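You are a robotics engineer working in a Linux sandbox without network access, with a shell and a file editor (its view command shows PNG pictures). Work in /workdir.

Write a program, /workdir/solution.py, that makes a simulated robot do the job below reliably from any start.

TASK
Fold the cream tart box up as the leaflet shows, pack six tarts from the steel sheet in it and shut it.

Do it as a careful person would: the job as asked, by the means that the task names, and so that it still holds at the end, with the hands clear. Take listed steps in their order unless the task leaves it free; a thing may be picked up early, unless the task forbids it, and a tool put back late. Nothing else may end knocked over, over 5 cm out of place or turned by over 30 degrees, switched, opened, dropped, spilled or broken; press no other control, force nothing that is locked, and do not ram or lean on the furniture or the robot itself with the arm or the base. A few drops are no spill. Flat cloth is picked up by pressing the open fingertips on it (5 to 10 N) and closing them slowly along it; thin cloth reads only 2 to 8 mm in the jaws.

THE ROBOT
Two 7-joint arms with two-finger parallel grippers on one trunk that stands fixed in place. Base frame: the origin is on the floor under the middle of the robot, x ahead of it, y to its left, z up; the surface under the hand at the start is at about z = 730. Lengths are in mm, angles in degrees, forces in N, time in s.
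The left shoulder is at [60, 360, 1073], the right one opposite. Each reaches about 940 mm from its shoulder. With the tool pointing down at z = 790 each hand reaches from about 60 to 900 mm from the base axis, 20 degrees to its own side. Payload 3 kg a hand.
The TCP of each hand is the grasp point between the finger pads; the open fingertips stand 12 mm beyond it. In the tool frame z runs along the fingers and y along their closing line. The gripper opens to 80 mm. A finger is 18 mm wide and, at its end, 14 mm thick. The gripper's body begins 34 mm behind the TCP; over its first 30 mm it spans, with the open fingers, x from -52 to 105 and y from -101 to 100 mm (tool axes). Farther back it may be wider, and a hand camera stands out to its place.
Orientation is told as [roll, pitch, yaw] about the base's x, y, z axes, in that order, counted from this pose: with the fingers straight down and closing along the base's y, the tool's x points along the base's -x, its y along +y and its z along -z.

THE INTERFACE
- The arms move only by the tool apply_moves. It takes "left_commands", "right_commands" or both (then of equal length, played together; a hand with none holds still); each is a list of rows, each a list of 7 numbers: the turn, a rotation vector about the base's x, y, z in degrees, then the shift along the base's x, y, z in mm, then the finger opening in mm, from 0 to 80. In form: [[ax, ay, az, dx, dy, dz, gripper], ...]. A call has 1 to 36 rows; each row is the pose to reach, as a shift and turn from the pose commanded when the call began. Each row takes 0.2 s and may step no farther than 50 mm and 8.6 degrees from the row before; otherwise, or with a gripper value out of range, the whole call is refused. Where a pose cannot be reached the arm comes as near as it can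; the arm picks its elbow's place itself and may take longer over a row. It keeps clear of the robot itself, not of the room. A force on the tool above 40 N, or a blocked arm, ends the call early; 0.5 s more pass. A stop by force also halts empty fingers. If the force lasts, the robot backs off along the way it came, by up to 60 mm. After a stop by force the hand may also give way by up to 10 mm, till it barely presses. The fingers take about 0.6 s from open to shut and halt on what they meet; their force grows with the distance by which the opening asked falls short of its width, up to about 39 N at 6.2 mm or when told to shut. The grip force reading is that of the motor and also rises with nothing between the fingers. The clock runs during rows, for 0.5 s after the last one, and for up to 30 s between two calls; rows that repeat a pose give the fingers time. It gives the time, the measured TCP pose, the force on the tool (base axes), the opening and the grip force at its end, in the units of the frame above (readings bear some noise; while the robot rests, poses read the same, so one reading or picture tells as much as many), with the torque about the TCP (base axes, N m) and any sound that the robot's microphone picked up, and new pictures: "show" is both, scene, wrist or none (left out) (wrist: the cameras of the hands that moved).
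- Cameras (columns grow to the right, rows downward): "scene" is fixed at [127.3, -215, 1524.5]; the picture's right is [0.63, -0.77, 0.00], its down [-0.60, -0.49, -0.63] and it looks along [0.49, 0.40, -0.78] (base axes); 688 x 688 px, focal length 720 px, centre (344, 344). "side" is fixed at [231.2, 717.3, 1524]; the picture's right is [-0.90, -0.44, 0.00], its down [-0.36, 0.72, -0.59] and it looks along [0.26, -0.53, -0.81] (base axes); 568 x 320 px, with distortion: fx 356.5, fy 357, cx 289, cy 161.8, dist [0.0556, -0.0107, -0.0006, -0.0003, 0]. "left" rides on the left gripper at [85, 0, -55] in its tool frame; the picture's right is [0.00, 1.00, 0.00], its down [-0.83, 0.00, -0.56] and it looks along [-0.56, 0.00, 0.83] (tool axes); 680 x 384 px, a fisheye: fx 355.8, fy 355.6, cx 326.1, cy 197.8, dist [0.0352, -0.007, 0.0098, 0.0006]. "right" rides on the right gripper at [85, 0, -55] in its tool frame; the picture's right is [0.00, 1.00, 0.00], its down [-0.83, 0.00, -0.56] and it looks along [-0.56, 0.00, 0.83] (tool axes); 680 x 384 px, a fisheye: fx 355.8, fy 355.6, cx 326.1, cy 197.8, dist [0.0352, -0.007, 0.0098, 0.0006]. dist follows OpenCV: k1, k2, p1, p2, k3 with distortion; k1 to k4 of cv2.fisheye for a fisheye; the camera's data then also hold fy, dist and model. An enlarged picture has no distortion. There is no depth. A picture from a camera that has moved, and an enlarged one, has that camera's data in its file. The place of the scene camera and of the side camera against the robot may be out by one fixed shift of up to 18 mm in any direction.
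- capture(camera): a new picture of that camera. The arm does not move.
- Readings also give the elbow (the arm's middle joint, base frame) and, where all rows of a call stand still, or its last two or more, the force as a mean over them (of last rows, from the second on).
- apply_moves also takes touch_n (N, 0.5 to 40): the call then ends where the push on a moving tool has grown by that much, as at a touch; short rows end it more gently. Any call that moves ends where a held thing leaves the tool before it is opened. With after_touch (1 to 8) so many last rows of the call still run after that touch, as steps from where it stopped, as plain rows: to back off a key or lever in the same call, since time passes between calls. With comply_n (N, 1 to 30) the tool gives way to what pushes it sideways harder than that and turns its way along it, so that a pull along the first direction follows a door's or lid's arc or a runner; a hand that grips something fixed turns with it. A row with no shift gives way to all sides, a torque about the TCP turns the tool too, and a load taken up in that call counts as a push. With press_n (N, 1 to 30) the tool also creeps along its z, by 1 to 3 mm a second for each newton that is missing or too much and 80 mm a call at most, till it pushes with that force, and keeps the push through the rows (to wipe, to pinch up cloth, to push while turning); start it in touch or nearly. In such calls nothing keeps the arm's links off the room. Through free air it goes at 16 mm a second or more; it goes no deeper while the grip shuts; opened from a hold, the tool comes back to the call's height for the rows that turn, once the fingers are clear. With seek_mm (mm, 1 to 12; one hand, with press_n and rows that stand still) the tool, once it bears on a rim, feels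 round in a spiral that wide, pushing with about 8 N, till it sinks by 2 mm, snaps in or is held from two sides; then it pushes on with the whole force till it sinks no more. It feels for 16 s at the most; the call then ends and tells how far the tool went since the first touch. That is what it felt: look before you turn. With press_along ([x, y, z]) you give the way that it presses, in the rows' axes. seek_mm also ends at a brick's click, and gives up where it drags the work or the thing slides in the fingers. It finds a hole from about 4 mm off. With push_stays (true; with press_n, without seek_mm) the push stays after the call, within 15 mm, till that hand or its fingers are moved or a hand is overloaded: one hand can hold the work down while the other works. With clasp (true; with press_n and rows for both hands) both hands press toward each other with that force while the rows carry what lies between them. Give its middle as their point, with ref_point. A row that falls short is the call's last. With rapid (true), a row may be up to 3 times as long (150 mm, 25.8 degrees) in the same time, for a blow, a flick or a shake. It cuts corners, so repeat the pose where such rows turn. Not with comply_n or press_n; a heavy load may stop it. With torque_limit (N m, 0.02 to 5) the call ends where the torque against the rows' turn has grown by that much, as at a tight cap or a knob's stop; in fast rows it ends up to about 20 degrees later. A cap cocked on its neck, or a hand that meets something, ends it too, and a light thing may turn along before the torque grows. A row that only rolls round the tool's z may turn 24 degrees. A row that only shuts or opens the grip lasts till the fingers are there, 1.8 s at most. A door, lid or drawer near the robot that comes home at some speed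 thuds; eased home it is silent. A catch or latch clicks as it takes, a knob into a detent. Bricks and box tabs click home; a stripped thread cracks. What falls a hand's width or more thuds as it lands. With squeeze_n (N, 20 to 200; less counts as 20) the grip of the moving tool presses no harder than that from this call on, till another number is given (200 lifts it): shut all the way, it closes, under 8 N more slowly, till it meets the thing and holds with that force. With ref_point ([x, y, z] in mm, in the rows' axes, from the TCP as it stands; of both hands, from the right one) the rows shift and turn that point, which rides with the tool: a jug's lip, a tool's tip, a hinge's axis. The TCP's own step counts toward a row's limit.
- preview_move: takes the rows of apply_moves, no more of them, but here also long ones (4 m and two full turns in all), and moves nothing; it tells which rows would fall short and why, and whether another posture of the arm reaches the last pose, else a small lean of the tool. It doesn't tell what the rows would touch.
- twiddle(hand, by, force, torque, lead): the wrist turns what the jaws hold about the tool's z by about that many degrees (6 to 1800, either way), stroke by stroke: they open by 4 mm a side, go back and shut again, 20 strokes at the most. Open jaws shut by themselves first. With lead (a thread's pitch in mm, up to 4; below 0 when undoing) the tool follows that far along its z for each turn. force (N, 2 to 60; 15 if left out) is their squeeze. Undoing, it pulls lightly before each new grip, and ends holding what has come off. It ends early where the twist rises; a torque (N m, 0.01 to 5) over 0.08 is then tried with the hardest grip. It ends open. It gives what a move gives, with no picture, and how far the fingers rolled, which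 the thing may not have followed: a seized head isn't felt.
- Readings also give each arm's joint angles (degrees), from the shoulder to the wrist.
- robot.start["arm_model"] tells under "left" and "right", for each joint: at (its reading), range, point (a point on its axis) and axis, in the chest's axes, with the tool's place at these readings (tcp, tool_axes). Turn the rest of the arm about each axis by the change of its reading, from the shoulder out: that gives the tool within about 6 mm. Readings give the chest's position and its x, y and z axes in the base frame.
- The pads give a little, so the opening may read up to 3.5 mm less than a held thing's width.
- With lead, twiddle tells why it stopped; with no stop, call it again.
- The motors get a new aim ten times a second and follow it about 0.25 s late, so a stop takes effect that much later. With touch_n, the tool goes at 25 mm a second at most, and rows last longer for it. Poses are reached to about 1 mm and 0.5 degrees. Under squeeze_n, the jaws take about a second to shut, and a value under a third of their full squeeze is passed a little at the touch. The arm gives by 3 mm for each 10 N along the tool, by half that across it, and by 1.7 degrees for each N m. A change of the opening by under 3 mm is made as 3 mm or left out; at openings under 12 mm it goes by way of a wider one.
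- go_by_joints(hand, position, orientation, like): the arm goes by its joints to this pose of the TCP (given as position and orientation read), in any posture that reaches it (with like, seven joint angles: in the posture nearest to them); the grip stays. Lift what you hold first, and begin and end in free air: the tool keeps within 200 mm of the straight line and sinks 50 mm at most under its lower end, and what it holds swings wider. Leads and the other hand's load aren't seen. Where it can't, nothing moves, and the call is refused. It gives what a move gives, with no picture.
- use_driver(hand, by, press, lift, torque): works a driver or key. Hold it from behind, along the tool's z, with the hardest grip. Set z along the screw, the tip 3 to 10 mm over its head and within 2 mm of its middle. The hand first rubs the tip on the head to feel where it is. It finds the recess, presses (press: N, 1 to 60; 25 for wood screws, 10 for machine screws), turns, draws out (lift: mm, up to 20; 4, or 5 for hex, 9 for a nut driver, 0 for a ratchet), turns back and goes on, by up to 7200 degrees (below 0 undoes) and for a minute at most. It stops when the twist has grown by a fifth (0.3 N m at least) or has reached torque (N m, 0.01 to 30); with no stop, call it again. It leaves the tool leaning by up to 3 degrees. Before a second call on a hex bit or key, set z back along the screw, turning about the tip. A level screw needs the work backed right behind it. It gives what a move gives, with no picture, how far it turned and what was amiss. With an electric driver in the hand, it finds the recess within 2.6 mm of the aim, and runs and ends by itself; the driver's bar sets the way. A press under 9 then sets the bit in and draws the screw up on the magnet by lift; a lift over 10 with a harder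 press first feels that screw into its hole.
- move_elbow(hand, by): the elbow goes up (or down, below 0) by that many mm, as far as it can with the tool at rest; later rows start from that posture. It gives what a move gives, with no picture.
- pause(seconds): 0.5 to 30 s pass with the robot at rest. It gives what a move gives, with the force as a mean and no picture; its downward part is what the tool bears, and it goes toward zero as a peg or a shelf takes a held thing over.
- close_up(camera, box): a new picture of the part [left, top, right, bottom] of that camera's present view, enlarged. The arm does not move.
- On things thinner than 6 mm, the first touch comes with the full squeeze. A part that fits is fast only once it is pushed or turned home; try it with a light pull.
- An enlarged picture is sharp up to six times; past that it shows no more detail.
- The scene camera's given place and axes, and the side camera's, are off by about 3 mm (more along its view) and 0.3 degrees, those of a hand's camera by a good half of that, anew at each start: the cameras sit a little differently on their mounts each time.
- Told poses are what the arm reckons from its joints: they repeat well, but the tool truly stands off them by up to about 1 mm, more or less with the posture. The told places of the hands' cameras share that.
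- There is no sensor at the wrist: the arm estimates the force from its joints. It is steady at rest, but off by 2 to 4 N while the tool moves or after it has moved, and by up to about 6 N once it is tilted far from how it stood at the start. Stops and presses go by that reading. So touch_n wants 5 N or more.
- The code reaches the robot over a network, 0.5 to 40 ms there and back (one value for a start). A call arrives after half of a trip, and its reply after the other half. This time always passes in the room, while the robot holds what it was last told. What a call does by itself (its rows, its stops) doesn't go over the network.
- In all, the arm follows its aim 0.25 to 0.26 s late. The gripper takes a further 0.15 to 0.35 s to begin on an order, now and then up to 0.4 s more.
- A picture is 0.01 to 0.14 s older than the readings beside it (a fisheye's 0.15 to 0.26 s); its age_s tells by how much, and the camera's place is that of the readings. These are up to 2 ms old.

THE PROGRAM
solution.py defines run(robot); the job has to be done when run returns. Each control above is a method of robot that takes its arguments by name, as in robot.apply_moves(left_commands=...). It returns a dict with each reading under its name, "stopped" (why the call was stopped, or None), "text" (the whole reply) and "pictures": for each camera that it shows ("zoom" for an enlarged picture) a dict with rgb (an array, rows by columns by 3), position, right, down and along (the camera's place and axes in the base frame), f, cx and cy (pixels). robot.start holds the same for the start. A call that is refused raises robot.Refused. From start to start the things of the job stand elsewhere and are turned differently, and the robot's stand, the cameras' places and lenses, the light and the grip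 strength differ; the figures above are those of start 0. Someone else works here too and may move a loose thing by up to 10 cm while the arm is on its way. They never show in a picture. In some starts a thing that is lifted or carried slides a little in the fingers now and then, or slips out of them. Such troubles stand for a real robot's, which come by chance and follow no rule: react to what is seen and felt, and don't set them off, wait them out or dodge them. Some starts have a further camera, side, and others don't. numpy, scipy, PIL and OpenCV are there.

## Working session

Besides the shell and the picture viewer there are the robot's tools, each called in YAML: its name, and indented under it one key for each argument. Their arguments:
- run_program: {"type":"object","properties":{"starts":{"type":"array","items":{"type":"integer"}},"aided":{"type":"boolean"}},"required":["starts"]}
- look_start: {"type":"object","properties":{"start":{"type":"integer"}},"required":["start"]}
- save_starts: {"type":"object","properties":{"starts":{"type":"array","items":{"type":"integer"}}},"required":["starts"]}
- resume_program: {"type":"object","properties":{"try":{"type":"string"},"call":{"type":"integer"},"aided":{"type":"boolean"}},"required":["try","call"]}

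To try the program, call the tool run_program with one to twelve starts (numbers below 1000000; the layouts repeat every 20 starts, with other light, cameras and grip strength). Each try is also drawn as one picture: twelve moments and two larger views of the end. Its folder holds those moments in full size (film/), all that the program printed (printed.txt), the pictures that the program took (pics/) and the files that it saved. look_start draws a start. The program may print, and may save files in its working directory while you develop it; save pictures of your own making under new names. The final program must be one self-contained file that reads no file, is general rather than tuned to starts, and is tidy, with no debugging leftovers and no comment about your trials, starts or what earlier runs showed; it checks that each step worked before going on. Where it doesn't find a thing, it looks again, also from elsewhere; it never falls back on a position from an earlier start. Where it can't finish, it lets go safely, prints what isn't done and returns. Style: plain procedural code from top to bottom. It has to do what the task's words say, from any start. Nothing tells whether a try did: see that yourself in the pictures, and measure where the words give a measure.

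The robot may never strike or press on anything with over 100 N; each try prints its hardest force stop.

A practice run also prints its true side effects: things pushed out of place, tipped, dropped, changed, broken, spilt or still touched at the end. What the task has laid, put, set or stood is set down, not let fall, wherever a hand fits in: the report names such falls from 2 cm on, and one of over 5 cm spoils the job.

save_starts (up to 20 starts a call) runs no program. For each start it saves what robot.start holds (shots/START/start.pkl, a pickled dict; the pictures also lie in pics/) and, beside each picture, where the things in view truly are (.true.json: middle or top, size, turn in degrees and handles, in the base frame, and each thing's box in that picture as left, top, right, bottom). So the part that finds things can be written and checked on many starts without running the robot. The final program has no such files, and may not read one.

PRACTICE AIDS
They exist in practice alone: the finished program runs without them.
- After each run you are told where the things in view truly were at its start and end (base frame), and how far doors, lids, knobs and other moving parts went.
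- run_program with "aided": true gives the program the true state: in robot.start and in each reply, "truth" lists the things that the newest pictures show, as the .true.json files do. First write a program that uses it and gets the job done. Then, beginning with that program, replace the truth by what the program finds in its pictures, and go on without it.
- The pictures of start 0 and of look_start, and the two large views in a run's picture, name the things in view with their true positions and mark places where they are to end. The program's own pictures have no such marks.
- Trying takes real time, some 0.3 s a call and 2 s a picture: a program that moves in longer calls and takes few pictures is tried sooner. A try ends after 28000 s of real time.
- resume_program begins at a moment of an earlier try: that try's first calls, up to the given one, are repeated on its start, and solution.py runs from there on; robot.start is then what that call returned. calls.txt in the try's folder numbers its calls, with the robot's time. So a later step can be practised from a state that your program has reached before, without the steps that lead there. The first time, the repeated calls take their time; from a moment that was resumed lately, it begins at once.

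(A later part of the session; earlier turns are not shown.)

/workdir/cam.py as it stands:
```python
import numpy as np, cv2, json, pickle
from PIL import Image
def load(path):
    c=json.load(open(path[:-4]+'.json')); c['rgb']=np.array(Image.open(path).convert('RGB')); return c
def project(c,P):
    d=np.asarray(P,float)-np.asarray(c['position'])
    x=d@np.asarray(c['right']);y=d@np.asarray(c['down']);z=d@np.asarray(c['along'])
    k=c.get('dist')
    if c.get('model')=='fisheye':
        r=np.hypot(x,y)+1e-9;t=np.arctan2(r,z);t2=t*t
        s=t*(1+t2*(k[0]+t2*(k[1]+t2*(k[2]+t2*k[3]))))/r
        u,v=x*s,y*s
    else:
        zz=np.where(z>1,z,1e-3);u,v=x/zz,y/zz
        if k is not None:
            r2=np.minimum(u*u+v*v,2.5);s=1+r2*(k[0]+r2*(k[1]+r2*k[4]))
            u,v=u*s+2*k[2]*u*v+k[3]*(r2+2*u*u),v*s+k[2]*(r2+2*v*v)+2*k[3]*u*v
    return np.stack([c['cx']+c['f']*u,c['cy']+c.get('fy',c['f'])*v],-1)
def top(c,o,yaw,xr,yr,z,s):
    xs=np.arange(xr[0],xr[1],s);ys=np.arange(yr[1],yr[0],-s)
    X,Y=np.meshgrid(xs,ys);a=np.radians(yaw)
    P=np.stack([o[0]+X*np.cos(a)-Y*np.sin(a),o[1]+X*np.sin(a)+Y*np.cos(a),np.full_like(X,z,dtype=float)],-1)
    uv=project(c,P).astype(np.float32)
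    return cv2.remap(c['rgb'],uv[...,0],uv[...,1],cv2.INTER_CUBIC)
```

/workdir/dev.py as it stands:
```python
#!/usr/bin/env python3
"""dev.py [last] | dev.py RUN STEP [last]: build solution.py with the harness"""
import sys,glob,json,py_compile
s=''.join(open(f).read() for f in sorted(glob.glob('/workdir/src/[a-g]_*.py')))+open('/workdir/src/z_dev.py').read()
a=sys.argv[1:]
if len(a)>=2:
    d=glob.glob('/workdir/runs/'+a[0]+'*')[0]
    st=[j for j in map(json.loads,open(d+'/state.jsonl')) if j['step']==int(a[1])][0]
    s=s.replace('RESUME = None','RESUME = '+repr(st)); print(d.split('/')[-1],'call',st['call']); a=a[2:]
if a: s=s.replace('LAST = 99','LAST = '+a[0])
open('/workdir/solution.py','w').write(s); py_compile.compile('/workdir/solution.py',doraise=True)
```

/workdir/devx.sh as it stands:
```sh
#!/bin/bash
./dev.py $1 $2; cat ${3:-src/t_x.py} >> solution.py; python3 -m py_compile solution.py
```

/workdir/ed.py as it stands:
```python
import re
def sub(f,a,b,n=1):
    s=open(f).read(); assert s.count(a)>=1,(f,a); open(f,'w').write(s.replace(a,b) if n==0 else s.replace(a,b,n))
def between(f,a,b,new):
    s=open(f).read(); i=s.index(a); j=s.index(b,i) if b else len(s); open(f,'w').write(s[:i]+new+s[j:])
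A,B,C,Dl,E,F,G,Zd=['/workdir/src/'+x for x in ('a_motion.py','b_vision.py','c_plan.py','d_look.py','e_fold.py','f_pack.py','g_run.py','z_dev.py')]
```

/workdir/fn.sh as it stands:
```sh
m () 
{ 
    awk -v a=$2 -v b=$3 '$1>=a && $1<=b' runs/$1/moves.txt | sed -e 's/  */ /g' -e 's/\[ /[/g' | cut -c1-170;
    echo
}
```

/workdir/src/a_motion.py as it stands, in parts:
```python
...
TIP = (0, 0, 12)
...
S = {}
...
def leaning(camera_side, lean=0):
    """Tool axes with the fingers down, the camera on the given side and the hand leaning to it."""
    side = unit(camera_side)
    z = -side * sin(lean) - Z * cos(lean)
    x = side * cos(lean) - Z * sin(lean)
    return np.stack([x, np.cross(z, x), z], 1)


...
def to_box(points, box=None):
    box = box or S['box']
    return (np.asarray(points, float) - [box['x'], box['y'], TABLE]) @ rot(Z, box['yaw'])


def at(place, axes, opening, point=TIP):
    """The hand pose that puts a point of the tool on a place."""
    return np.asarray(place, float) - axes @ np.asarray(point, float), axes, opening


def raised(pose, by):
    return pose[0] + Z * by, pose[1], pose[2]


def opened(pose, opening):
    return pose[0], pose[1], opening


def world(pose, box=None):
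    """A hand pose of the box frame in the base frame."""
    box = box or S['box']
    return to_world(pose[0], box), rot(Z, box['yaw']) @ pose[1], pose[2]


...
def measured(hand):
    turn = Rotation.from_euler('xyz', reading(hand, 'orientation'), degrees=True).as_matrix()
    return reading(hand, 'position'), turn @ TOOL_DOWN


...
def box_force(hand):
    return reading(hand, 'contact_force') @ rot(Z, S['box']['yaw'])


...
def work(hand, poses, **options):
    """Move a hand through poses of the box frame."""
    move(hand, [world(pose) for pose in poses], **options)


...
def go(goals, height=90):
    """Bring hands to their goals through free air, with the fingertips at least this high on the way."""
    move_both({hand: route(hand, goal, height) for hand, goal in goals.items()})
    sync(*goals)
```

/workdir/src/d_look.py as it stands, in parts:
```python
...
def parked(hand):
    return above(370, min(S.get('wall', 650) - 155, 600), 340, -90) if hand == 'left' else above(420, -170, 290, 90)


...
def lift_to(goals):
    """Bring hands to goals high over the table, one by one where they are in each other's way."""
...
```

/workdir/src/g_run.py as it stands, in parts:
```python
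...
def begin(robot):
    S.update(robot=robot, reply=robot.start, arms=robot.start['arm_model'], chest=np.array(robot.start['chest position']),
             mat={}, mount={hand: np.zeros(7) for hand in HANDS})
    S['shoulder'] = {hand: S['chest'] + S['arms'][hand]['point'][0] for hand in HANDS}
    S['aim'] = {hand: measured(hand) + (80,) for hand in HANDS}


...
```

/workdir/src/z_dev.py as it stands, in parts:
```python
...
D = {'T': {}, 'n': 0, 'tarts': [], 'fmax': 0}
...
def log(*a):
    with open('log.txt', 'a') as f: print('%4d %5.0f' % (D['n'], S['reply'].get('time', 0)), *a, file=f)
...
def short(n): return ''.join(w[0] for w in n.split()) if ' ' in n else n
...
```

```bash
cd /workdir; cat > src/t_x.py <<'EOF'
def tl(tag, hand='right'):
    S['robot'].capture(camera=hand)
    p, A = measured(hand)
    log(tag, to_box(p + A @ TIP), 'F', box_force(hand).round(), 'g%.1f' % S['reply'][hand + '_finger_gap'], ' '.join('%s=%.1f' % (short(n), D['T'][n]['now']) for n in ('front wall', 'wall top', 'inner wall') if n in D['T']))
def run(robot):
    begin(robot)
    log({k: {a: b for a, b in v.items() if a not in ('box',)} for k, v in D['T'].items() if 'wall' in k or 'tab' in k})
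    lift_to({'left': parked('left')})
    top = lambda z: at((0, -73, z), leaning(-X), 10)
    go({'right': world(top(70))}, 150)
    for z in (54, 52, 50, 49, 48, 47, 46, 45, 44, 43, 42, 41, 55):
        work('right', [top(z)], mm=4)
        tl('z %d' % z)
    work('right', [top(90)], mm=20)
    tl('end')
EOF
./devx.sh 081_start33 8
```

```text
081_start33 call 231
```

resume_program:
  try: "081_start33"
  call: 231
  aided: true

```text
start 33: the program ran to its end; ended at 503 s after 30 calls; force stops 2, the hardest at 40 N; side effects: none; picture: runs/083_start33/film.png
truly, at the start (base frame, mm): cream tart box middle [538.0, 154.0, 731.0], turned 34.0 degrees; tart middle [364.0, -165.0, 744.0], turned 94.0 degrees; cream tart box inside top [537.0, 155.0, 733.0], turned 34.0 degrees; tart middle [432.0, -192.0, 744.0], turned 144.0 degrees; tart middle [391.0, -96.0, 744.0], turned 69.0 degrees; tart middle [500.0, -218.0, 744.0], turned -166.0 degrees; tart middle [527.0, -149.0, 744.0], turned 169.0 degrees; tart middle [459.0, -123.0, 744.0], turned 119.0 degrees; cream tart box right side middle [632.0, 218.0, 731.0], turned to 0.0 degrees (shut 90.0, open 0.0); basket middle [455.0, -425.0, 748.0], turned -90.0 degrees; cream tart box right back ear middle [576.0, 299.0, 731.0], turned to 0.0 degrees (shut 90.0, open 0.0); cream tart box right front ear middle [690.0, 134.0, 731.0], turned to -0.0 degrees (shut 90.0, open 0.0); steel sheet middle [446.0, -157.0, 734.0], turned -111.0 degrees; cream tart box back wall middle [482.0, 236.0, 731.0], turned to -0.0 degrees (shut 90.0, open 0.0); cream tart box front wall middle [594.0, 72.0, 731.0], turned to -0.0 degrees (shut 90.0, open 0.0); cream tart box wall top middle [609.0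, 50.0, 731.0], turned to -0.0 degrees (shut 90.0, open 0.0)
truly, at the end (base frame, mm): cream tart box middle [397.0, 224.0, 732.0], turned 23.0 degrees; tart middle [364.0, -165.0, 744.0], turned 94.0 degrees; cream tart box inside top [396.0, 225.0, 733.0], turned 23.0 degrees; tart middle [432.0, -192.0, 744.0], turned 144.0 degrees; tart middle [391.0, -96.0, 744.0], turned 69.0 degrees; tart middle [500.0, -218.0, 744.0], turned -166.0 degrees; tart middle [527.0, -149.0, 744.0], turned 169.0 degrees; tart middle [459.0, -123.0, 744.0], turned 119.0 degrees; cream tart box wall top middle [425.0, 156.0, 777.0], turned to 76.9 degrees (shut 90.0, open 0.0); cream tart box inner wall middle [424.0, 159.0, 756.0], turned to 102.0 degrees (shut 90.0, open 0.0); cream tart box front wall middle [427.0, 153.0, 754.0], turned to 89.5 degrees (shut 90.0, open 0.0); cream tart box left front ear middle [367.0, 131.0, 755.0], turned to 89.6 degrees (shut 90.0, open 0.0); cream tart box right front ear middle [484.0, 181.0, 755.0], turned to 89.6 degrees (shut 90.0, open 0.0); cream tart box left side middle [312.0, 188.0, 754.0], turned to 88.5 degrees (shut 90.0, open 0.0); cream tart box right side middle [482.0, 259.0, 754.0], turned to 88.5 degrees (shut 90.0, open 0.0); cream tart box left back ear middle [306.0, 267.0, 755.0], turned to 84.5 degrees (shut 90.0, open 0.0)
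truly, parts that move: cream tart box right side turns from 90 (shut) to 0 (open) degrees: 0 at the start, 0 to 90.4 on the way, 88.5 at the end; cream tart box right back ear turns from 90 (shut) to 0 (open) degrees: 0 at the start, 0 to 82.7 on the way, 82.4 at the end; cream tart box right front ear turns from 90 (shut) to 0 (open) degrees: -0 at the start, -6.4 to 142.4 on the way, 89.6 at the end; cream tart box back wall turns from 90 (shut) to 0 (open) degrees: -0 at the start, -0.1 to 0.4 on the way, -0 at the end; cream tart box front wall turns from 90 (shut) to 0 (open) degrees: -0 at the start, -0 to 90.4 on the way, 89.5 at the end; cream tart box wall top turns from 90 (shut) to 0 (open) degrees: -0 at the start, -0 to 98 on the way, 76.9 at the end; cream tart box left front ear turns from 90 (shut) to 0 (open) degrees: -0.7 at the start, -0.7 to 144.4 on the way, 89.6 at the end; cream tart box left side turns from 90 (shut) to 0 (open) degrees: 78.2 at the start, 78.1 to 91.4 on the way, 88.5 at the end
```

```bash
cd /workdir; cut -c1-400 runs/083*/log.txt
```

```text
 231   486 {'wall top': {'name': 'cream tart box wall top', 'centre': [425.0, 156.0, 777.0], 'moves': 'turns', 'axis': [-0.92, -0.39, 0.0], 'pivot': [427.0, 153.0, 776.0], 'now': 75.9, 'shut_open': [90.0, 0.0]}, 'inner wall': {'name': 'cream tart box inner wall', 'centre': [424.0, 159.0, 756.0], 'handles': [[424.0, 160.0, 742.0]], 'moves': 'turns', 'axis': [-0.92, -0.39, 0.0], 'pivot': [424.0, 159
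 235   493 z 54 [ -0.1 -73.1  54.2] F [-0. -0.  2.] g10.0 fw=89.5 wt=75.9 iw=102.9
 237   494 z 52 [  0.3 -73.1  52.2] F [-1.  0.  2.] g10.0 fw=89.5 wt=75.9 iw=102.9
 239   495 z 50 [  0.1 -73.3  50.1] F [-1.  1.  2.] g10.0 fw=89.5 wt=75.9 iw=102.9
 241   495 z 49 [  0.2 -73.1  49.4] F [-1.  1.  2.] g10.0 fw=89.5 wt=75.9 iw=102.9
 243   496 z 48 [ -0.1 -73.1  48.2] F [-1.  1.  2.] g10.0 fw=89.5 wt=75.9 iw=102.9
 245   497 z 47 [  0.1 -73.3  47.2] F [-0.  1.  2.] g10.0 fw=89.5 wt=75.9 iw=102.9
 247   498 z 46 [  0.2 -72.9  46.7] F [-1.  1.  3.] g10.0 fw=89.5 wt=76.0 iw=102.8
 249   498 z 45 [  0.2 -72.9  46.6] F [-1.  1.  5.] g10.0 fw=89.5 wt=76.2 iw=102.6
 251   499 z 44 [  0.3 -72.8  46.5] F [-2.  0.  7.] g10.2 fw=89.5 wt=76.4 iw=102.4
 253   500 z 43 [  0.3 -72.8  46.4] F [-2. -0.  9.] g10.2 fw=89.5 wt=76.5 iw=102.3
 255   500 z 42 [  0.3 -72.8  46.4] F [-3. -1. 12.] g10.5 fw=89.6 wt=76.6 iw=102.2
 257   501 z 41 [  0.4 -72.7  46.3] F [-4. -1. 13.] g10.5 fw=89.6 wt=76.7 iw=102.1
 259   502 z 55 [ -0.1 -73.1  55.4] F [-1.  1.  1.] g10.0 fw=89.5 wt=76.9 iw=102.0
 261   503 end [  0.1 -73.   90.7] F [1. 3. 0.] g10.0 fw=89.5 wt=76.9 iw=102.0
```

```bash
cd /workdir; grep -c -e heard runs/*/printed.txt runs/*/log.txt runs/*/calls.txt 2>/dev/null | grep -v ':0'; grep -h -e heard runs/*/log.txt runs/*/printed.txt | cut -c1-200 | head; grep -n "click\|heard" lib*.py | head -5; sed -n 1,5p runs/081_start33/calls.txt
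```

```text
runs/061_start6/printed.txt:2
12 F [-1.9 -7.  15.3] tip [  1.5 -75.3  59.9] [1. 3.] t 0 lidflap=78 lid=80 backwall=86 ['heard: click, click'] 
   F [-5.6  6.9 14.8] tip [-0.3 36.1 61.4] [1. 3.] t 0 lidflap=78 lid=80 backwall=86 ['heard: click, click'] 
lib0.py:122:    snd=[l for l in r['text'].split('\n') if 'sound' in l or 'click' in l]
lib3.py:7:    snd=[l for l in S['r']['text'].split('\n') if 'sound' in l or 'click' in l or 'heard' in l]
lib5.py:45:    snd=[l for l in S['r']['text'].split('\n') if 'sound' in l or 'click' in l or 'heard' in l or 'micro' in l]
1 3.8 s apply_moves
2 3.8 s capture
3 3.9 s capture
4 7.8 s apply_moves
5 7.8 s capture
```

```bash
cd /workdir; . fn.sh; m 081_start33 212 226; m 081_start26 150 175; cat off.py
```

```text
212 442.0 lift_front_edge L [54.6 92.1 3.1] F [-1.9 6.3 26.4] g80.0/0.0 sw 61 ey 541 | R* [-18.4 -183.6 0.3] F [-1.6 -8.9 2.5] g0.0/17.2 sw -2 ey -168 | 
213 445.5 lift_front_edge L [54.7 92.3 3.1] F [-1.8 6.9 26.5] g80.0/0.0 sw 61 ey 541 | R* [-18.7 -165. 48.6] F [-1.8 -5.5 1.7] g0.0/17.2 sw -9 ey -208 | 
214 447.8 lift_front_edge L [54.8 92.3 3.1] F [-2. 6.9 27.5] g80.0/0.1 sw 61 ey 541 | R* [-18. -192.1 4.2] F [0.3 1.6 0. ] g0.0/16.7 sw -10 ey -206 | 
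215 450.3 roll_front L [54.7 92.2 3.1] F [-1.7 6.3 26.5] g80.0/0.0 sw 61 ey 541 | R* [-68.3 -217.1 6.1] F [-1. 0.2 0.5] g38.0/0.0 sw -3 ey -190 | 
216 454.8 roll_front L [54.7 92.2 3.1] F [-1.3 6. 26.1] g80.0/0.1 sw 61 ey 540 | R* [-68.3 -109.6 82.4] F [1.5 0.1 1. ] g37.8/0.1 sw -9 ey -209 | 
217 459.6 roll_front L [54.8 92.1 3.1] F [-1.5 5.5 26.8] g80.0/0.1 sw 61 ey 540 | R* [-68.1 -70.8 12.6] F [-0.6 4.3 5.8] g38.5/0.8 sw -1 ey -142 | 
218 460.9 roll_front L [54.8 91.7 3.1] F [-1.3 4.4 26.2] g80.0/0.1 sw 61 ey 540 | R* [-68.4 -70. 12.6] F [-0.8 5.6 5.8] g29.5/2.8 sw -1 ey -142 | 
219 462.4 roll_front L [54.6 90.6 3. ] F [-1.4 1. 25.3] g80.0/0.2 sw 61 ey 540 | R* [-67.8 -69.1 13.4] F [1.1 8.4 4. ] g22.5/11.3 sw -1 ey -142 | 
220 463.9 roll_front L [54.6 90.6 3. ] F [-1.2 1.1 25.1] g80.0/0.4 sw 61 ey 540 | R* [-67.7 -69.7 13.8] F [-0.1 6.2 5.4] g20.8/19.6 sw -1 ey -144 | 
221 465.0 roll_front L [54.6 90.6 3. ] F [-1.2 0.9 25.2] g80.0/0.2 sw 61 ey 540 | R* [-67.6 -69.8 13.9] F [-0.2 6.1 5.6] g20.8/20.0 sw -1 ey -144 | 
222 466.5 roll_front L [54.7 90.5 3. ] F [-1.2 0.9 25.1] g80.0/0.1 sw 61 ey 540 | R* [-67.7 -69.9 13.9] F [-0.1 5.7 5.7] g20.5/19.4 sw -1 ey -144 | 
223 468.8 roll_front L [53.8 89.2 2.8] F [-1.9 -2.4 25.5] g80.0/0.2 sw 61 ey 540 | R* [-68.5 -76.5 16. ] F [5.3 5.4 -4.3] g9.2/24.2 sw -0 ey -145 | 
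224 471.1 roll_front L [53.9 89.5 2.7] F [-1.3 -0.7 24.9] g80.0/0.1 sw 61 ey 540 | R* [-69.5 -75.5 14.8] F [-4.7 -7.4 12.5] g9.2/24.8 sw -0 ey -144 | 
225 474.6 roll_front L [53.9 89.6 2.7] F [-1.4 -0.9 24.5] g80.0/0.1 sw 61 ey 540 | R* [-69. -73.8 80.3] F [-1.4 2. 0.3] g30.0/0.1 sw 0 ey -173 | 
226 475.7 lift_off L* [54.8 91.7 6.3] F [0.5 2.3 -1.3] g80.0/0.1 sw 60 ey 538 | R [-68.4 -73.5 80.3] F [-1.8 1.9 0.3] g30.0/0.1 sw 0 ey -173 | 

151 342.2 press_down L* [54.8 92.4 5.7] F [-0.1 -0.3 -1.4] g79.8/0.0 sw 58 ey 636 | R [-18.4 -198.6 80.1] F [0.2 1.5 0.3] g0.0/13.2 sw 1 ey -213 | 
152 343.8 press_down L* [54.9 91.8 3.3] F [-1.6 5.4 21.1] g79.8/0.0 sw 59 ey 635 | R [-18.6 -198.6 80.2] F [0.2 1.5 0.2] g0.0/13.1 sw 1 ey -213 | 
153 344.5 press_down L* [54.9 91.8 3.3] F [-1.5 5.4 21. ] g79.8/0.1 sw 59 ey 635 | R [-18.6 -198.6 80.2] F [0.3 1.5 0.3] g0.0/12.9 sw 1 ey -213 | 
154 346.2 skim_height L [54.9 91.7 3.3] F [-1.4 5.1 20.6] g79.8/0.1 sw 59 ey 635 | R* [-17.8 -187.7 2.8] F [1.4 0.1 0.8] g0.0/13.4 sw 2 ey -179 | 
155 348.1 skim_height L [54.9 91.7 3.3] F [-1. 5.1 20.7] g79.8/0.0 sw 59 ey 635 | R* [-18.2 -187.6 0.5] F [-0.8 0.5 7.2] g0.0/13.0 sw 2 ey -178 | 
156 349.3 skim_height L [54.9 91.7 3.3] F [-1.4 5.2 21. ] g79.8/0.1 sw 59 ey 635 | R* [-18.3 -188.6 0.6] F [1.4 -0.5 1.1] g0.0/12.8 sw 2 ey -178 | 
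157 351.0 lift_front_edge L [55.1 92. 3.3] F [-0.7 6.4 20.8] g79.8/0.1 sw 59 ey 635 | R* [-18.6 -183.8 1. ] F [-1.4 -13.6 4. ] g0.0/13.2 sw 2 ey -176 | 
158 354.5 lift_front_edge L [55.3 92.5 2.9] F [0.3 7.5 21. ] g79.8/0.0 sw 59 ey 635 | R* [-18.4 -164.2 49.4] F [-0.9 -6.6 2.5] g0.0/13.3 sw -5 ey -214 | 
159 356.8 lift_front_edge L [55.4 92.5 2.9] F [-0.2 7.8 21.8] g79.8/0.0 sw 59 ey 635 | R* [-18.5 -191.9 3.4] F [1.5 -0.6 0.6] g0.0/13.0 sw -6 ey -212 | 
160 359.4 roll_front L [55.3 92.4 2.9] F [0.3 7. 21.2] g79.8/0.0 sw 59 ey 635 | R* [-68.3 -217.6 6.2] F [-1.1 -0.5 -0.1] g38.0/0.0 sw 2 ey -195 | 
161 363.9 roll_front L [55.4 92.2 2.9] F [0.4 6.1 21.3] g79.8/0.1 sw 59 ey 635 | R* [-68.3 -109. 81.9] F [2.1 -1.6 2.3] g37.8/0.0 sw -5 ey -210 | 
162 368.6 roll_front L [55.3 92. 2.9] F [0.4 5.5 20.8] g79.8/0.1 sw 59 ey 635 | R* [-68.8 -70.6 11.5] F [3. 2. 4.5] g38.4/1.2 sw 3 ey -143 | 
163 370.1 roll_front L [55.2 90.9 3.1] F [0.5 2.4 20.6] g79.6/0.1 sw 59 ey 635 | R* [-68.6 -70.5 11.4] F [3.3 4.5 3.1] g28.8/2.0 sw 3 ey -143 | 
164 371.8 roll_front L [55.1 90.3 2.9] F [0. 0.6 19. ] g79.5/0.0 sw 59 ey 635 | R* [-68. -70.4 11.9] F [2.7 2.8 4.5] g21.9/16.6 sw 3 ey -144 | 
165 373.7 roll_front L [55.1 90.3 2.9] F [0.1 0.7 18.9] g79.5/0.0 sw 59 ey 635 | R* [-67.9 -71.6 12.4] F [-0.2 1. 4.9] g18.9/21.7 sw 3 ey -145 | 
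166 374.8 roll_front L [55.1 90.3 2.9] F [0. 0.7 19. ] g79.5/0.0 sw 59 ey 635 | R* [-67.9 -71.7 12.4] F [-0.1 0.8 5. ] g18.7/20.9 sw 3 ey -145 | 
167 376.3 roll_front L [55.5 90.7 2.9] F [0.9 2.1 18.8] g79.5/0.1 sw 59 ey 635 | R* [-68.3 -75.4 12.3] F [-2.7 -6.7 9.1] g9.1/30.8 sw 3 ey -145 | 
168 378.6 roll_front L [55.2 90. 3.1] F [-0. -0.3 19.8] g79.5/0.1 sw 59 ey 635 | R* [-67.8 -76.7 14.6] F [3.7 6. -4.7] g9.1/30.6 sw 3 ey -146 | 
169 381.0 roll_front L [55.2 90.3 2.9] F [0.6 0.7 18.7] g79.5/0.0 sw 59 ey 635 | R* [-69.2 -75.4 12.4] F [-3.4 -6.1 5. ] g9.0/31.0 sw 3 ey -144 | 
170 384.1 roll_front L [55.2 90.3 2.9] F [0.6 0.8 18.8] g79.5/0.1 sw 59 ey 635 | R* [-68.7 -73.6 79.8] F [0.5 0.5 0. ] g30.0/0.1 sw 2 ey -173 | 
171 385.2 lift_off L* [54.9 91.8 6.5] F [0.5 -1.2 -2.7] g79.8/0.1 sw 59 ey 634 | R [-68.3 -73.4 79.8] F [0.2 0.2 -0.3] g30.0/0.1 sw 2 ey -173 | 
172 386.5 lift_off L* [54.2 92. 82.9] F [-0.3 0. -1. ] g79.8/0.1 sw 52 ey 624 | R [-68.2 -73.5 79.7] F [0.4 0.3 -0.5] g30.0/0.0 sw 2 ey -173 | 
173 390.1 go L* [42.1 191. 280.4] F [0.2 -1.5 -0.8] g79.8/0.1 sw 38 ey 584 | R* [-47.8 -63.6 280. ] F [0.7 -0.5 0.8] g80.0/0.1 sw 2 ey -239 | 

import glob,json,time,sys,os
import numpy as np
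from PIL import Image
from cam import load
np.set_printoptions(precision=2,suppress=True,linewidth=220)
for f in sorted(glob.glob('/workdir/src/[a-g]_*.py')): exec(compile(open(f).read(),f,'exec'))
def reset():
    S.clear(); S.update(mat={},mount={h:np.zeros(7) for h in HANDS},shoulder={'left':np.array([60,360,1073.]),'right':np.array([60,-360,1073.])})
def views_in(d):
    out=[]
    for f in sorted(glob.glob(d+'/pics/*.png'),key=lambda f:int(os.path.basename(f).split('_')[0])):
        h=os.path.basename(f)[:-4].split('_')[1]
        if h in HANDS:
            c=load(f); v=view_of(h,c); v['file']=f; v['pic']=c; out.append(v)
    return out
def draw(v,box,reach=4):
    im=straightened(v['pic'])[0].astype(np.uint8).copy()
    for p in outline_points(v,box)[2]: cv2.circle(im,tuple(int(round(x)) for x in p),1,(255,0,0),-1)
    for p in edge_matches(v,box,reach)[2]: cv2.circle(im,tuple(int(round(x)) for x in p),1,(0,255,0),-1)
    return im
def sheet(ims,cols,name='pics/m.png',scale=1):
    ims=[cv2.resize(i,None,fx=scale,fy=scale,interpolation=cv2.INTER_AREA) for i in ims]
    ims+=[ims[0]*0]*(-len(ims)%cols)
    Image.fromarray(np.vstack([np.hstack(ims[i:i+cols]) for i in range(0,len(ims),cols)])).save(name)
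def state(d,step=-1):
    reset(); L=[json.loads(l) for l in open(d+'/state.jsonl')]
    st=(L[-1] if step<0 else [l for l in L if l['step']==step][0])['S']
    S.update(st); S['mount']={h:np.array(v) for h,v in st['mount'].items()}
def pics(d,nums):
    out=[]
    for n in nums:
        f=glob.glob(d+'/pics/%03d_*.png'%n)[0]; h=os.path.basename(f)[:-4].split('_')[1]
        c=load(f); v=view_of(h,c); v['file']=f; v['pic']=c; out.append(v)
    return out
def last(d,k=2):
    return pics(d,sorted(int(os.path.basename(f)[:3]) for f in glob.glob(d+'/pics/*.png'))[-k:])
def verdict(v,box):
    im=straightened(v['pic'])[0].astype(np.uint8).copy()
    _,_,spots,normals=outline_points(v,box)
    if len(spots):
      inner,outer=sample(v['warmth'],spots[:,None]+normals[:,None]*[[-4],[4]],0.6).T
      for p,i,o in zip(spots,inner,outer):
        c=(255,0,0) if i<0.3 else (255,0,255) if 0.95<o<1.5 else (0,255,0) if i>0.8 and o<0.3 else (255,255,0)
        cv2.circle(im,tuple(int(round(x)) for x in p),2,c,-1)
    return im[20:500,110:810]
```

```bash
cd /workdir; python3 - <<'EOF'
from ed import *
sub('src/t_x.py', "top = lambda z: at((0, -73, z), leaning(-X), 10)", "top = lambda z: at((0, -70, z), leaning(-Y), 80)")
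sub('src/t_x.py', "(54, 52, 50, 49, 48, 47, 46, 45, 44, 43, 42, 41, 55)", "(54, 50, 49, 48, 47, 46, 45, 44, 43, 42, 41, 40, 39, 38, 55)")
sub('src/t_x.py', "    log({k:", "    0 and log({k:")
EOF
./devx.sh 081_start33 8
```

```text
081_start33 call 231
```

resume_program:
  try: "081_start33"
  call: 231
  aided: true

```text
start 33: the program ran to its end; ended at 505 s after 34 calls; force stops 0; side effects: none; picture: runs/084_start33/film.png
truly, at the start (base frame, mm): cream tart box middle [538.0, 154.0, 731.0], turned 34.0 degrees; tart middle [364.0, -165.0, 744.0], turned 94.0 degrees; cream tart box inside top [537.0, 155.0, 733.0], turned 34.0 degrees; tart middle [432.0, -192.0, 744.0], turned 144.0 degrees; tart middle [391.0, -96.0, 744.0], turned 69.0 degrees; tart middle [500.0, -218.0, 744.0], turned -166.0 degrees; tart middle [527.0, -149.0, 744.0], turned 169.0 degrees; tart middle [459.0, -123.0, 744.0], turned 119.0 degrees; cream tart box right side middle [632.0, 218.0, 731.0], turned to 0.0 degrees (shut 90.0, open 0.0); basket middle [455.0, -425.0, 748.0], turned -90.0 degrees; cream tart box right back ear middle [576.0, 299.0, 731.0], turned to 0.0 degrees (shut 90.0, open 0.0); cream tart box right front ear middle [690.0, 134.0, 731.0], turned to -0.0 degrees (shut 90.0, open 0.0); steel sheet middle [446.0, -157.0, 734.0], turned -111.0 degrees; cream tart box back wall middle [482.0, 236.0, 731.0], turned to -0.0 degrees (shut 90.0, open 0.0); cream tart box front wall middle [594.0, 72.0, 731.0], turned to -0.0 degrees (shut 90.0, open 0.0); cream tart box wall top middle [609.0, 50.0, 731.0], turned to -0.0 degrees (shut 90.0, open 0.0)
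truly, at the end (base frame, mm): cream tart box middle [397.0, 224.0, 732.0], turned 23.0 degrees; tart middle [364.0, -165.0, 744.0], turned 94.0 degrees; cream tart box inside top [397.0, 225.0, 733.0], turned 23.0 degrees; tart middle [432.0, -192.0, 744.0], turned 144.0 degrees; tart middle [391.0, -96.0, 744.0], turned 69.0 degrees; tart middle [500.0, -218.0, 744.0], turned -166.0 degrees; tart middle [527.0, -149.0, 744.0], turned 169.0 degrees; tart middle [459.0, -123.0, 744.0], turned 119.0 degrees; cream tart box wall top middle [426.0, 156.0, 777.0], turned to 87.2 degrees (shut 90.0, open 0.0); cream tart box inner wall middle [424.0, 159.0, 755.0], turned to 91.9 degrees (shut 90.0, open 0.0); cream tart box front wall middle [427.0, 153.0, 754.0], turned to 89.3 degrees (shut 90.0, open 0.0); cream tart box left side middle [313.0, 188.0, 754.0], turned to 89.1 degrees (shut 90.0, open 0.0); cream tart box right side middle [482.0, 259.0, 754.0], turned to 89.1 degrees (shut 90.0, open 0.0); cream tart box left back ear middle [307.0, 267.0, 754.0], turned to 84.5 degrees (shut 90.0, open 0.0); cream tart box right back ear middle [429.0, 320.0, 754.0], turned to 82.4 degrees (shut 90.0, open 0.0); cream tart box back wall middle [359.0, 315.0, 732.0], turned to -0.0 degrees (shut 90.0, open 0.0)
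truly, parts that move: cream tart box right side turns from 90 (shut) to 0 (open) degrees: 0 at the start, 0 to 89.1 on the way, 89.1 at the end; cream tart box right back ear turns from 90 (shut) to 0 (open) degrees: 0 at the start, 0 to 82.4 on the way, 82.4 at the end; cream tart box right front ear turns from 90 (shut) to 0 (open) degrees: -0 at the start, -0 to -0 on the way, -0 at the end; cream tart box back wall turns from 90 (shut) to 0 (open) degrees: -0 at the start, -0 to -0 on the way, -0 at the end; cream tart box front wall turns from 90 (shut) to 0 (open) degrees: -0 at the start, -0 to 90.6 on the way, 89.3 at the end; cream tart box wall top turns from 90 (shut) to 0 (open) degrees: -0 at the start, -0 to 87.2 on the way, 87.2 at the end; cream tart box inner wall turns from 90 (shut) to 0 (open) degrees: 102.9 at the start, 91.9 to 102.9 on the way, 91.9 at the end; cream tart box left side turns from 90 (shut) to 0 (open) degrees: 88.5 at the start, 88.5 to 89.1 on the way, 89.1 at the end
```

```bash
cd /workdir; cut -c1-400 runs/084*/log.txt
```

```text
 235   493 z 54 [ -0.1 -69.7  53.6] F [-1.  2.  1.] g80.0 fw=89.5 wt=75.9 iw=102.9
 237   494 z 50 [  0.5 -69.7  50. ] F [-2.  1.  2.] g80.0 fw=89.5 wt=76.1 iw=102.8
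 239   494 z 49 [  0.  -70.2  49.8] F [-1.  1.  3.] g80.0 fw=89.5 wt=76.8 iw=102.0
 240   494    !!  ['heard: click, click']
 241   495 z 48 [  0.  -69.9  49.3] F [-2.  1.  5.] g80.0 fw=89.5 wt=80.6 iw=98.4
 243   496 z 47 [ -0.  -70.   49.3] F [-3.  0.  6.] g80.0 fw=89.5 wt=80.6 iw=98.4
 245   496 z 46 [ -0.  -70.   49.2] F [-4. -0.  8.] g80.0 fw=89.5 wt=80.6 iw=98.4
 247   497 z 45 [  0.  -69.9  49.2] F [-5. -0. 10.] g80.0 fw=89.6 wt=80.6 iw=98.4
 249   498 z 44 [  0.1 -69.5  49.1] F [-5. -0. 12.] g80.0 fw=90.1 wt=80.6 iw=98.4
 251   499 z 43 [  0.1 -69.3  48.9] F [-7.  1. 14.] g80.0 fw=90.2 wt=80.6 iw=98.4
 253   499 z 42 [  0.2 -69.1  48.8] F [-5.  0. 15.] g80.0 fw=90.4 wt=80.9 iw=98.1
 255   500 z 41 [  0.3 -68.9  48.6] F [-8.  0. 17.] g80.0 fw=90.6 wt=82.7 iw=96.4
 257   501 z 40 [  0.8 -68.6  48.5] F [-8. -0. 19.] g80.0 fw=90.6 wt=85.8 iw=93.2
 259   502 z 39 [  0.8 -68.6  48.4] F [-8. -0. 19.] g80.0 fw=90.6 wt=86.6 iw=92.5
 261   502 z 38 [  0.8 -68.6  48.4] F [-6. -0. 21.] g80.0 fw=90.6 wt=87.0 iw=92.1
 263   504 z 55 [  0.2 -70.6  55. ] F [-0.  2.  1.] g80.0 fw=89.3 wt=87.2 iw=91.9
 265   505 end [  0.1 -70.8  89.6] F [-1.  2.  0.] g80.0 fw=89.3 wt=87.2 iw=91.9
```

```bash
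cd /workdir; python3 - <<'EOF'
from ed import *
between('src/t_x.py', "def run(robot):", None, '''def run(robot):
    begin(robot)
    S['aim']['right'] = world(raised(at((-68, -78, 10), leaning(-X), 0), 7))
    tl('start')
    pinch = lambda z, y=-75: at((-68, y, z), leaning(-X), 0)
    for z in (15, 12, 10, 8, 6, 4, 2, 1):
        work('right', [pinch(z)], mm=4)
        tl('z %d' % z)
    work('right', [pinch(10)], mm=4)
    work('right', [opened(pinch(10), 30)] * 4, mm=4)
    tl('end')
''')
EOF
./devx.sh 081_start26 7
```

```text
081_start26 call 145
```

resume_program:
  try: "081_start26"
  call: 168
  aided: true

```text
start 26: the program ran to its end; ended at 388 s after 20 calls; force stops 0; side effects: tart box is still touched; tart box lid is still touched; picture: runs/085_start26/film.png
truly, at the start (base frame, mm): cream tart box middle [495.0, 252.0, 731.0], turned 2.0 degrees; tart middle [569.0, -103.0, 744.0], turned -48.0 degrees; cream tart box inside top [495.0, 253.0, 733.0], turned 2.0 degrees; tart middle [506.0, -19.0, 744.0], turned 27.0 degrees; tart middle [579.0, -29.0, 744.0], turned -23.0 degrees; tart middle [651.0, -39.0, 744.0], turned -73.0 degrees; tart middle [496.0, -93.0, 744.0], turned 2.0 degrees; tart middle [641.0, -113.0, 744.0], turned -98.0 degrees; steel sheet middle [574.0, -66.0, 734.0], turned 82.0 degrees; cream tart box right side middle [609.0, 256.0, 731.0], turned to 0.0 degrees (shut 90.0, open 0.0); cream tart box front wall middle [498.0, 152.0, 731.0], turned to -0.0 degrees (shut 90.0, open 0.0); cream tart box back wall middle [491.0, 351.0, 731.0], turned to -0.0 degrees (shut 90.0, open 0.0); cream tart box right front ear middle [612.0, 154.0, 731.0], turned to -0.0 degrees (shut 90.0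, open 0.0); cream tart box wall top middle [499.0, 126.0, 731.0], turned to -0.0 degrees (shut 90.0, open 0.0); cream tart box right back ear middle [605.0, 354.0, 731.0], turned to 0.0 degrees (shut 90.0, open 0.0); cream tart box inner wall middle [500.0, 101.0, 731.0], turned to 0.0 degrees (shut 90.0, open 0.0)
truly, at the end (base frame, mm): cream tart box middle [406.0, 231.0, 731.0], turned 20.0 degrees; tart middle [569.0, -103.0, 744.0], turned -48.0 degrees; cream tart box inside top [405.0, 233.0, 733.0], turned 20.0 degrees; tart middle [506.0, -19.0, 744.0], turned 27.0 degrees; tart middle [579.0, -29.0, 744.0], turned -23.0 degrees; tart middle [651.0, -39.0, 744.0], turned -73.0 degrees; tart middle [496.0, -93.0, 744.0], turned 2.0 degrees; tart middle [641.0, -113.0, 744.0], turned -98.0 degrees; cream tart box left front ear middle [371.0, 141.0, 755.0], turned to 89.6 degrees (shut 90.0, open 0.0); cream tart box right back ear middle [443.0, 326.0, 755.0], turned to 83.1 degrees (shut 90.0, open 0.0); cream tart box back wall middle [372.0, 325.0, 731.0], turned to 0.0 degrees (shut 90.0, open 0.0); cream tart box front wall middle [432.0, 159.0, 754.0], turned to 89.6 degrees (shut 90.0, open 0.0); cream tart box inner wall middle [430.0, 166.0, 756.0], turned to 104.2 degrees (shut 90.0, open 0.0); cream tart box wall top middle [431.0, 162.0, 777.0], turned to 74.5 degrees (shut 90.0, open 0.0); cream tart box left side middle [319.0, 200.0, 754.0], turned to 88.5 degrees (shut 90.0, open 0.0); cream tart box right side middle [492.0, 263.0, 754.0], turned to 88.5 degrees (shut 90.0, open 0.0)
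truly, parts that move: cream tart box right side turns from 90 (shut) to 0 (open) degrees: 0 at the start, 0 to 140.9 on the way, 88.5 at the end; cream tart box front wall turns from 90 (shut) to 0 (open) degrees: -0 at the start, -0 to 90.5 on the way, 89.6 at the end; cream tart box back wall turns from 90 (shut) to 0 (open) degrees: -0 at the start, -0.2 to 0.8 on the way, 0 at the end; cream tart box right front ear turns from 90 (shut) to 0 (open) degrees: -0 at the start, -13.4 to 148.6 on the way, 87.5 at the end; cream tart box wall top turns from 90 (shut) to 0 (open) degrees: -0 at the start, -0 to 97.5 on the way, 74.5 at the end; cream tart box right back ear turns from 90 (shut) to 0 (open) degrees: 0 at the start, -13.4 to 141.8 on the way, 83.1 at the end; cream tart box inner wall turns from 90 (shut) to 0 (open) degrees: 0 at the start, 0 to 108.8 on the way, 104.2 at the end; cream tart box lid turns from 90 (shut) to 0 (open) degrees: 0 at the start, 0 to 0.1 on the way, 0 at the end
```

```bash
cd /workdir; cut -c1-400 runs/085*/log.txt
```

```text
 146   379 start [-67.6 -76.6  14.5] F [ 4.  6. -5.] g9.1 fw=89.9 wt=71.4 iw=108.8
 148   379 z 15 [-68.4 -76.3  14.1] F [ 0. -2. -2.] g9.1 fw=89.9 wt=71.4 iw=108.7
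 150   380 z 12 [-68.4 -76.1  12.3] F [-1. -3.  0.] g9.1 fw=90.1 wt=71.8 iw=108.4
 152   381 z 10 [-68.5 -76.1  12.3] F [-2. -4.  4.] g9.1 fw=90.1 wt=71.8 iw=108.4
 154   382 z 8 [-68.5 -76.   12.3] F [-4. -6. 11.] g9.1 fw=90.2 wt=71.8 iw=108.4
 156   382 z 6 [-68.5 -76.   12.2] F [-6. -7. 14.] g9.1 fw=90.3 wt=71.8 iw=108.4
 158   383 z 4 [-68.4 -76.   12.2] F [-7. -8. 19.] g9.1 fw=90.4 wt=72.0 iw=108.2
 160   384 z 2 [-68.3 -75.9  12.1] F [ -9. -10.  24.] g9.1 fw=90.4 wt=72.1 iw=108.0
 162   385 z 1 [-68.3 -75.8  12.1] F [-10. -10.  26.] g9.1 fw=90.5 wt=72.5 iw=107.7
 165   388 end [-68.4 -76.   12.3] F [ 1.  1. -0.] g30.1 fw=89.6 wt=74.5 iw=104.2
```

```bash
cd /workdir; python3 - <<'EOF'
from ed import *
between('src/t_x.py', "def run(robot):", None, '''def run(robot):
    begin(robot)
    S['aim']['right'] = world(raised(at((-68, -78, 10), leaning(-X), 0), 7))
    tl('start')
    pinch = lambda z, g, y=-74: at((-68, y, z), leaning(-X), g)
    work('right', [pinch(15, 0)], mm=4)
    work('right', [pinch(15, 8)] * 3, mm=4)
    tl('light %.1f' % S['reply']['right_finger_force'])
    for z in (13, 11, 9, 7, 5, 3, 1):
        work('right', [pinch(z, 8)], mm=4)
        tl('z %d %.1f' % (z, S['reply']['right_finger_force']))
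    work('right', [pinch(5, 30)] * 4, mm=4)
    tl('end')
''')
EOF
./devx.sh 081_start26 7
```

```text
081_start26 call 145
```

resume_program:
  try: "081_start26"
  call: 168
  aided: true

```text
start 26: the program ran to its end; ended at 388 s after 20 calls; force stops 0; side effects: tart box is still touched; tart box lid is still touched; picture: runs/086_start26/film.png
truly, at the start (base frame, mm): cream tart box middle [495.0, 252.0, 731.0], turned 2.0 degrees; tart middle [569.0, -103.0, 744.0], turned -48.0 degrees; cream tart box inside top [495.0, 253.0, 733.0], turned 2.0 degrees; tart middle [506.0, -19.0, 744.0], turned 27.0 degrees; tart middle [579.0, -29.0, 744.0], turned -23.0 degrees; tart middle [651.0, -39.0, 744.0], turned -73.0 degrees; tart middle [496.0, -93.0, 744.0], turned 2.0 degrees; tart middle [641.0, -113.0, 744.0], turned -98.0 degrees; steel sheet middle [574.0, -66.0, 734.0], turned 82.0 degrees; cream tart box right side middle [609.0, 256.0, 731.0], turned to 0.0 degrees (shut 90.0, open 0.0); cream tart box front wall middle [498.0, 152.0, 731.0], turned to -0.0 degrees (shut 90.0, open 0.0); cream tart box back wall middle [491.0, 351.0, 731.0], turned to -0.0 degrees (shut 90.0, open 0.0); cream tart box right front ear middle [612.0, 154.0, 731.0], turned to -0.0 degrees (shut 90.0, open 0.0); cream tart box wall top middle [499.0, 126.0, 731.0], turned to -0.0 degrees (shut 90.0, open 0.0); cream tart box right back ear middle [605.0, 354.0, 731.0], turned to 0.0 degrees (shut 90.0, open 0.0); cream tart box inner wall middle [500.0, 101.0, 731.0], turned to 0.0 degrees (shut 90.0, open 0.0)
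truly, at the end (base frame, mm): cream tart box middle [405.0, 231.0, 731.0], turned 20.0 degrees; tart middle [569.0, -103.0, 744.0], turned -48.0 degrees; tart middle [506.0, -19.0, 744.0], turned 27.0 degrees; tart middle [579.0, -29.0, 744.0], turned -23.0 degrees; tart middle [651.0, -39.0, 744.0], turned -73.0 degrees; tart middle [496.0, -93.0, 744.0], turned 2.0 degrees; tart middle [641.0, -113.0, 744.0], turned -98.0 degrees; cream tart box left front ear middle [371.0, 141.0, 755.0], turned to 89.6 degrees (shut 90.0, open 0.0); cream tart box right back ear middle [442.0, 326.0, 754.0], turned to 83.1 degrees (shut 90.0, open 0.0); cream tart box back wall middle [372.0, 325.0, 731.0], turned to 0.0 degrees (shut 90.0, open 0.0); cream tart box inner wall middle [429.0, 166.0, 756.0], turned to 98.5 degrees (shut 90.0, open 0.0); cream tart box front wall middle [431.0, 159.0, 754.0], turned to 89.4 degrees (shut 90.0, open 0.0); cream tart box left side middle [319.0, 200.0, 754.0], turned to 88.8 degrees (shut 90.0, open 0.0); cream tart box wall top middle [430.0, 162.0, 777.0], turned to 80.5 degrees (shut 90.0, open 0.0); cream tart box right side middle [492.0, 262.0, 754.0], turned to 88.8 degrees (shut 90.0, open 0.0); cream tart box lid middle [340.0, 413.0, 731.0], turned to 0.0 degrees (shut 90.0, open 0.0)
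truly, parts that move: cream tart box right side turns from 90 (shut) to 0 (open) degrees: 0 at the start, 0 to 88.8 on the way, 88.8 at the end; cream tart box front wall turns from 90 (shut) to 0 (open) degrees: -0 at the start, -0 to 90.3 on the way, 89.4 at the end; cream tart box back wall turns from 90 (shut) to 0 (open) degrees: -0 at the start, -0 to 0.8 on the way, 0 at the end; cream tart box right front ear turns from 90 (shut) to 0 (open) degrees: -0 at the start, -0 to -0 on the way, -0 at the end; cream tart box wall top turns from 90 (shut) to 0 (open) degrees: -0 at the start, -0 to 80.9 on the way, 80.5 at the end; cream tart box right back ear turns from 90 (shut) to 0 (open) degrees: 0 at the start, 0 to 83.1 on the way, 83.1 at the end; cream tart box inner wall turns from 90 (shut) to 0 (open) degrees: 0 at the start, 0 to 108.8 on the way, 98.5 at the end; cream tart box left front ear turns from 90 (shut) to 0 (open) degrees: 89.6 at the start, 89.6 to 89.9 on the way, 89.6 at the end
```

```bash
cd /workdir; cut -c1-400 runs/086*/log.txt
```

```text
 146   379 start [-67.6 -76.6  14.5] F [ 4.  6. -5.] g9.1 fw=89.9 wt=71.4 iw=108.8
 149   382 light 3.9 [-68.8 -76.   12.4] F [ 2.  1. -2.] g9.3 fw=89.9 wt=72.0 iw=108.2
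 151   382 z 13 5.1 [-68.7 -75.8  12.4] F [-0. -4.  0.] g9.6 fw=90.0 wt=72.7 iw=107.1
 153   383 z 11 5.3 [-68.8 -75.6  12.3] F [-1. -5.  3.] g9.7 fw=90.2 wt=73.4 iw=106.1
 155   384 z 9 4.8 [-68.4 -75.6  11.3] F [-1. -6.  5.] g9.8 fw=90.3 wt=77.4 iw=102.2
 157   384 z 7 4.9 [-67.7 -75.7   9.2] F [-1. -3.  5.] g9.6 fw=90.0 wt=79.5 iw=100.6
 158   384    !!  ['heard: click, click']
 159   385 z 5 5.4 [-67.5 -75.7   7.9] F [ 0. -4.  5.] g9.8 fw=90.0 wt=80.0 iw=99.9
 161   386 z 3 5.4 [-67.4 -75.5   5.4] F [ 0. -4.  5.] g9.8 fw=90.0 wt=80.3 iw=99.5
 163   387 z 1 4.9 [-67.4 -75.4   4.1] F [ 1. -5.  5.] g9.8 fw=90.0 wt=80.9 iw=99.1
 165   388 end [-67.9 -73.9   4.7] F [ 1.  1. -0.] g29.7 fw=89.4 wt=80.5 iw=98.5
```

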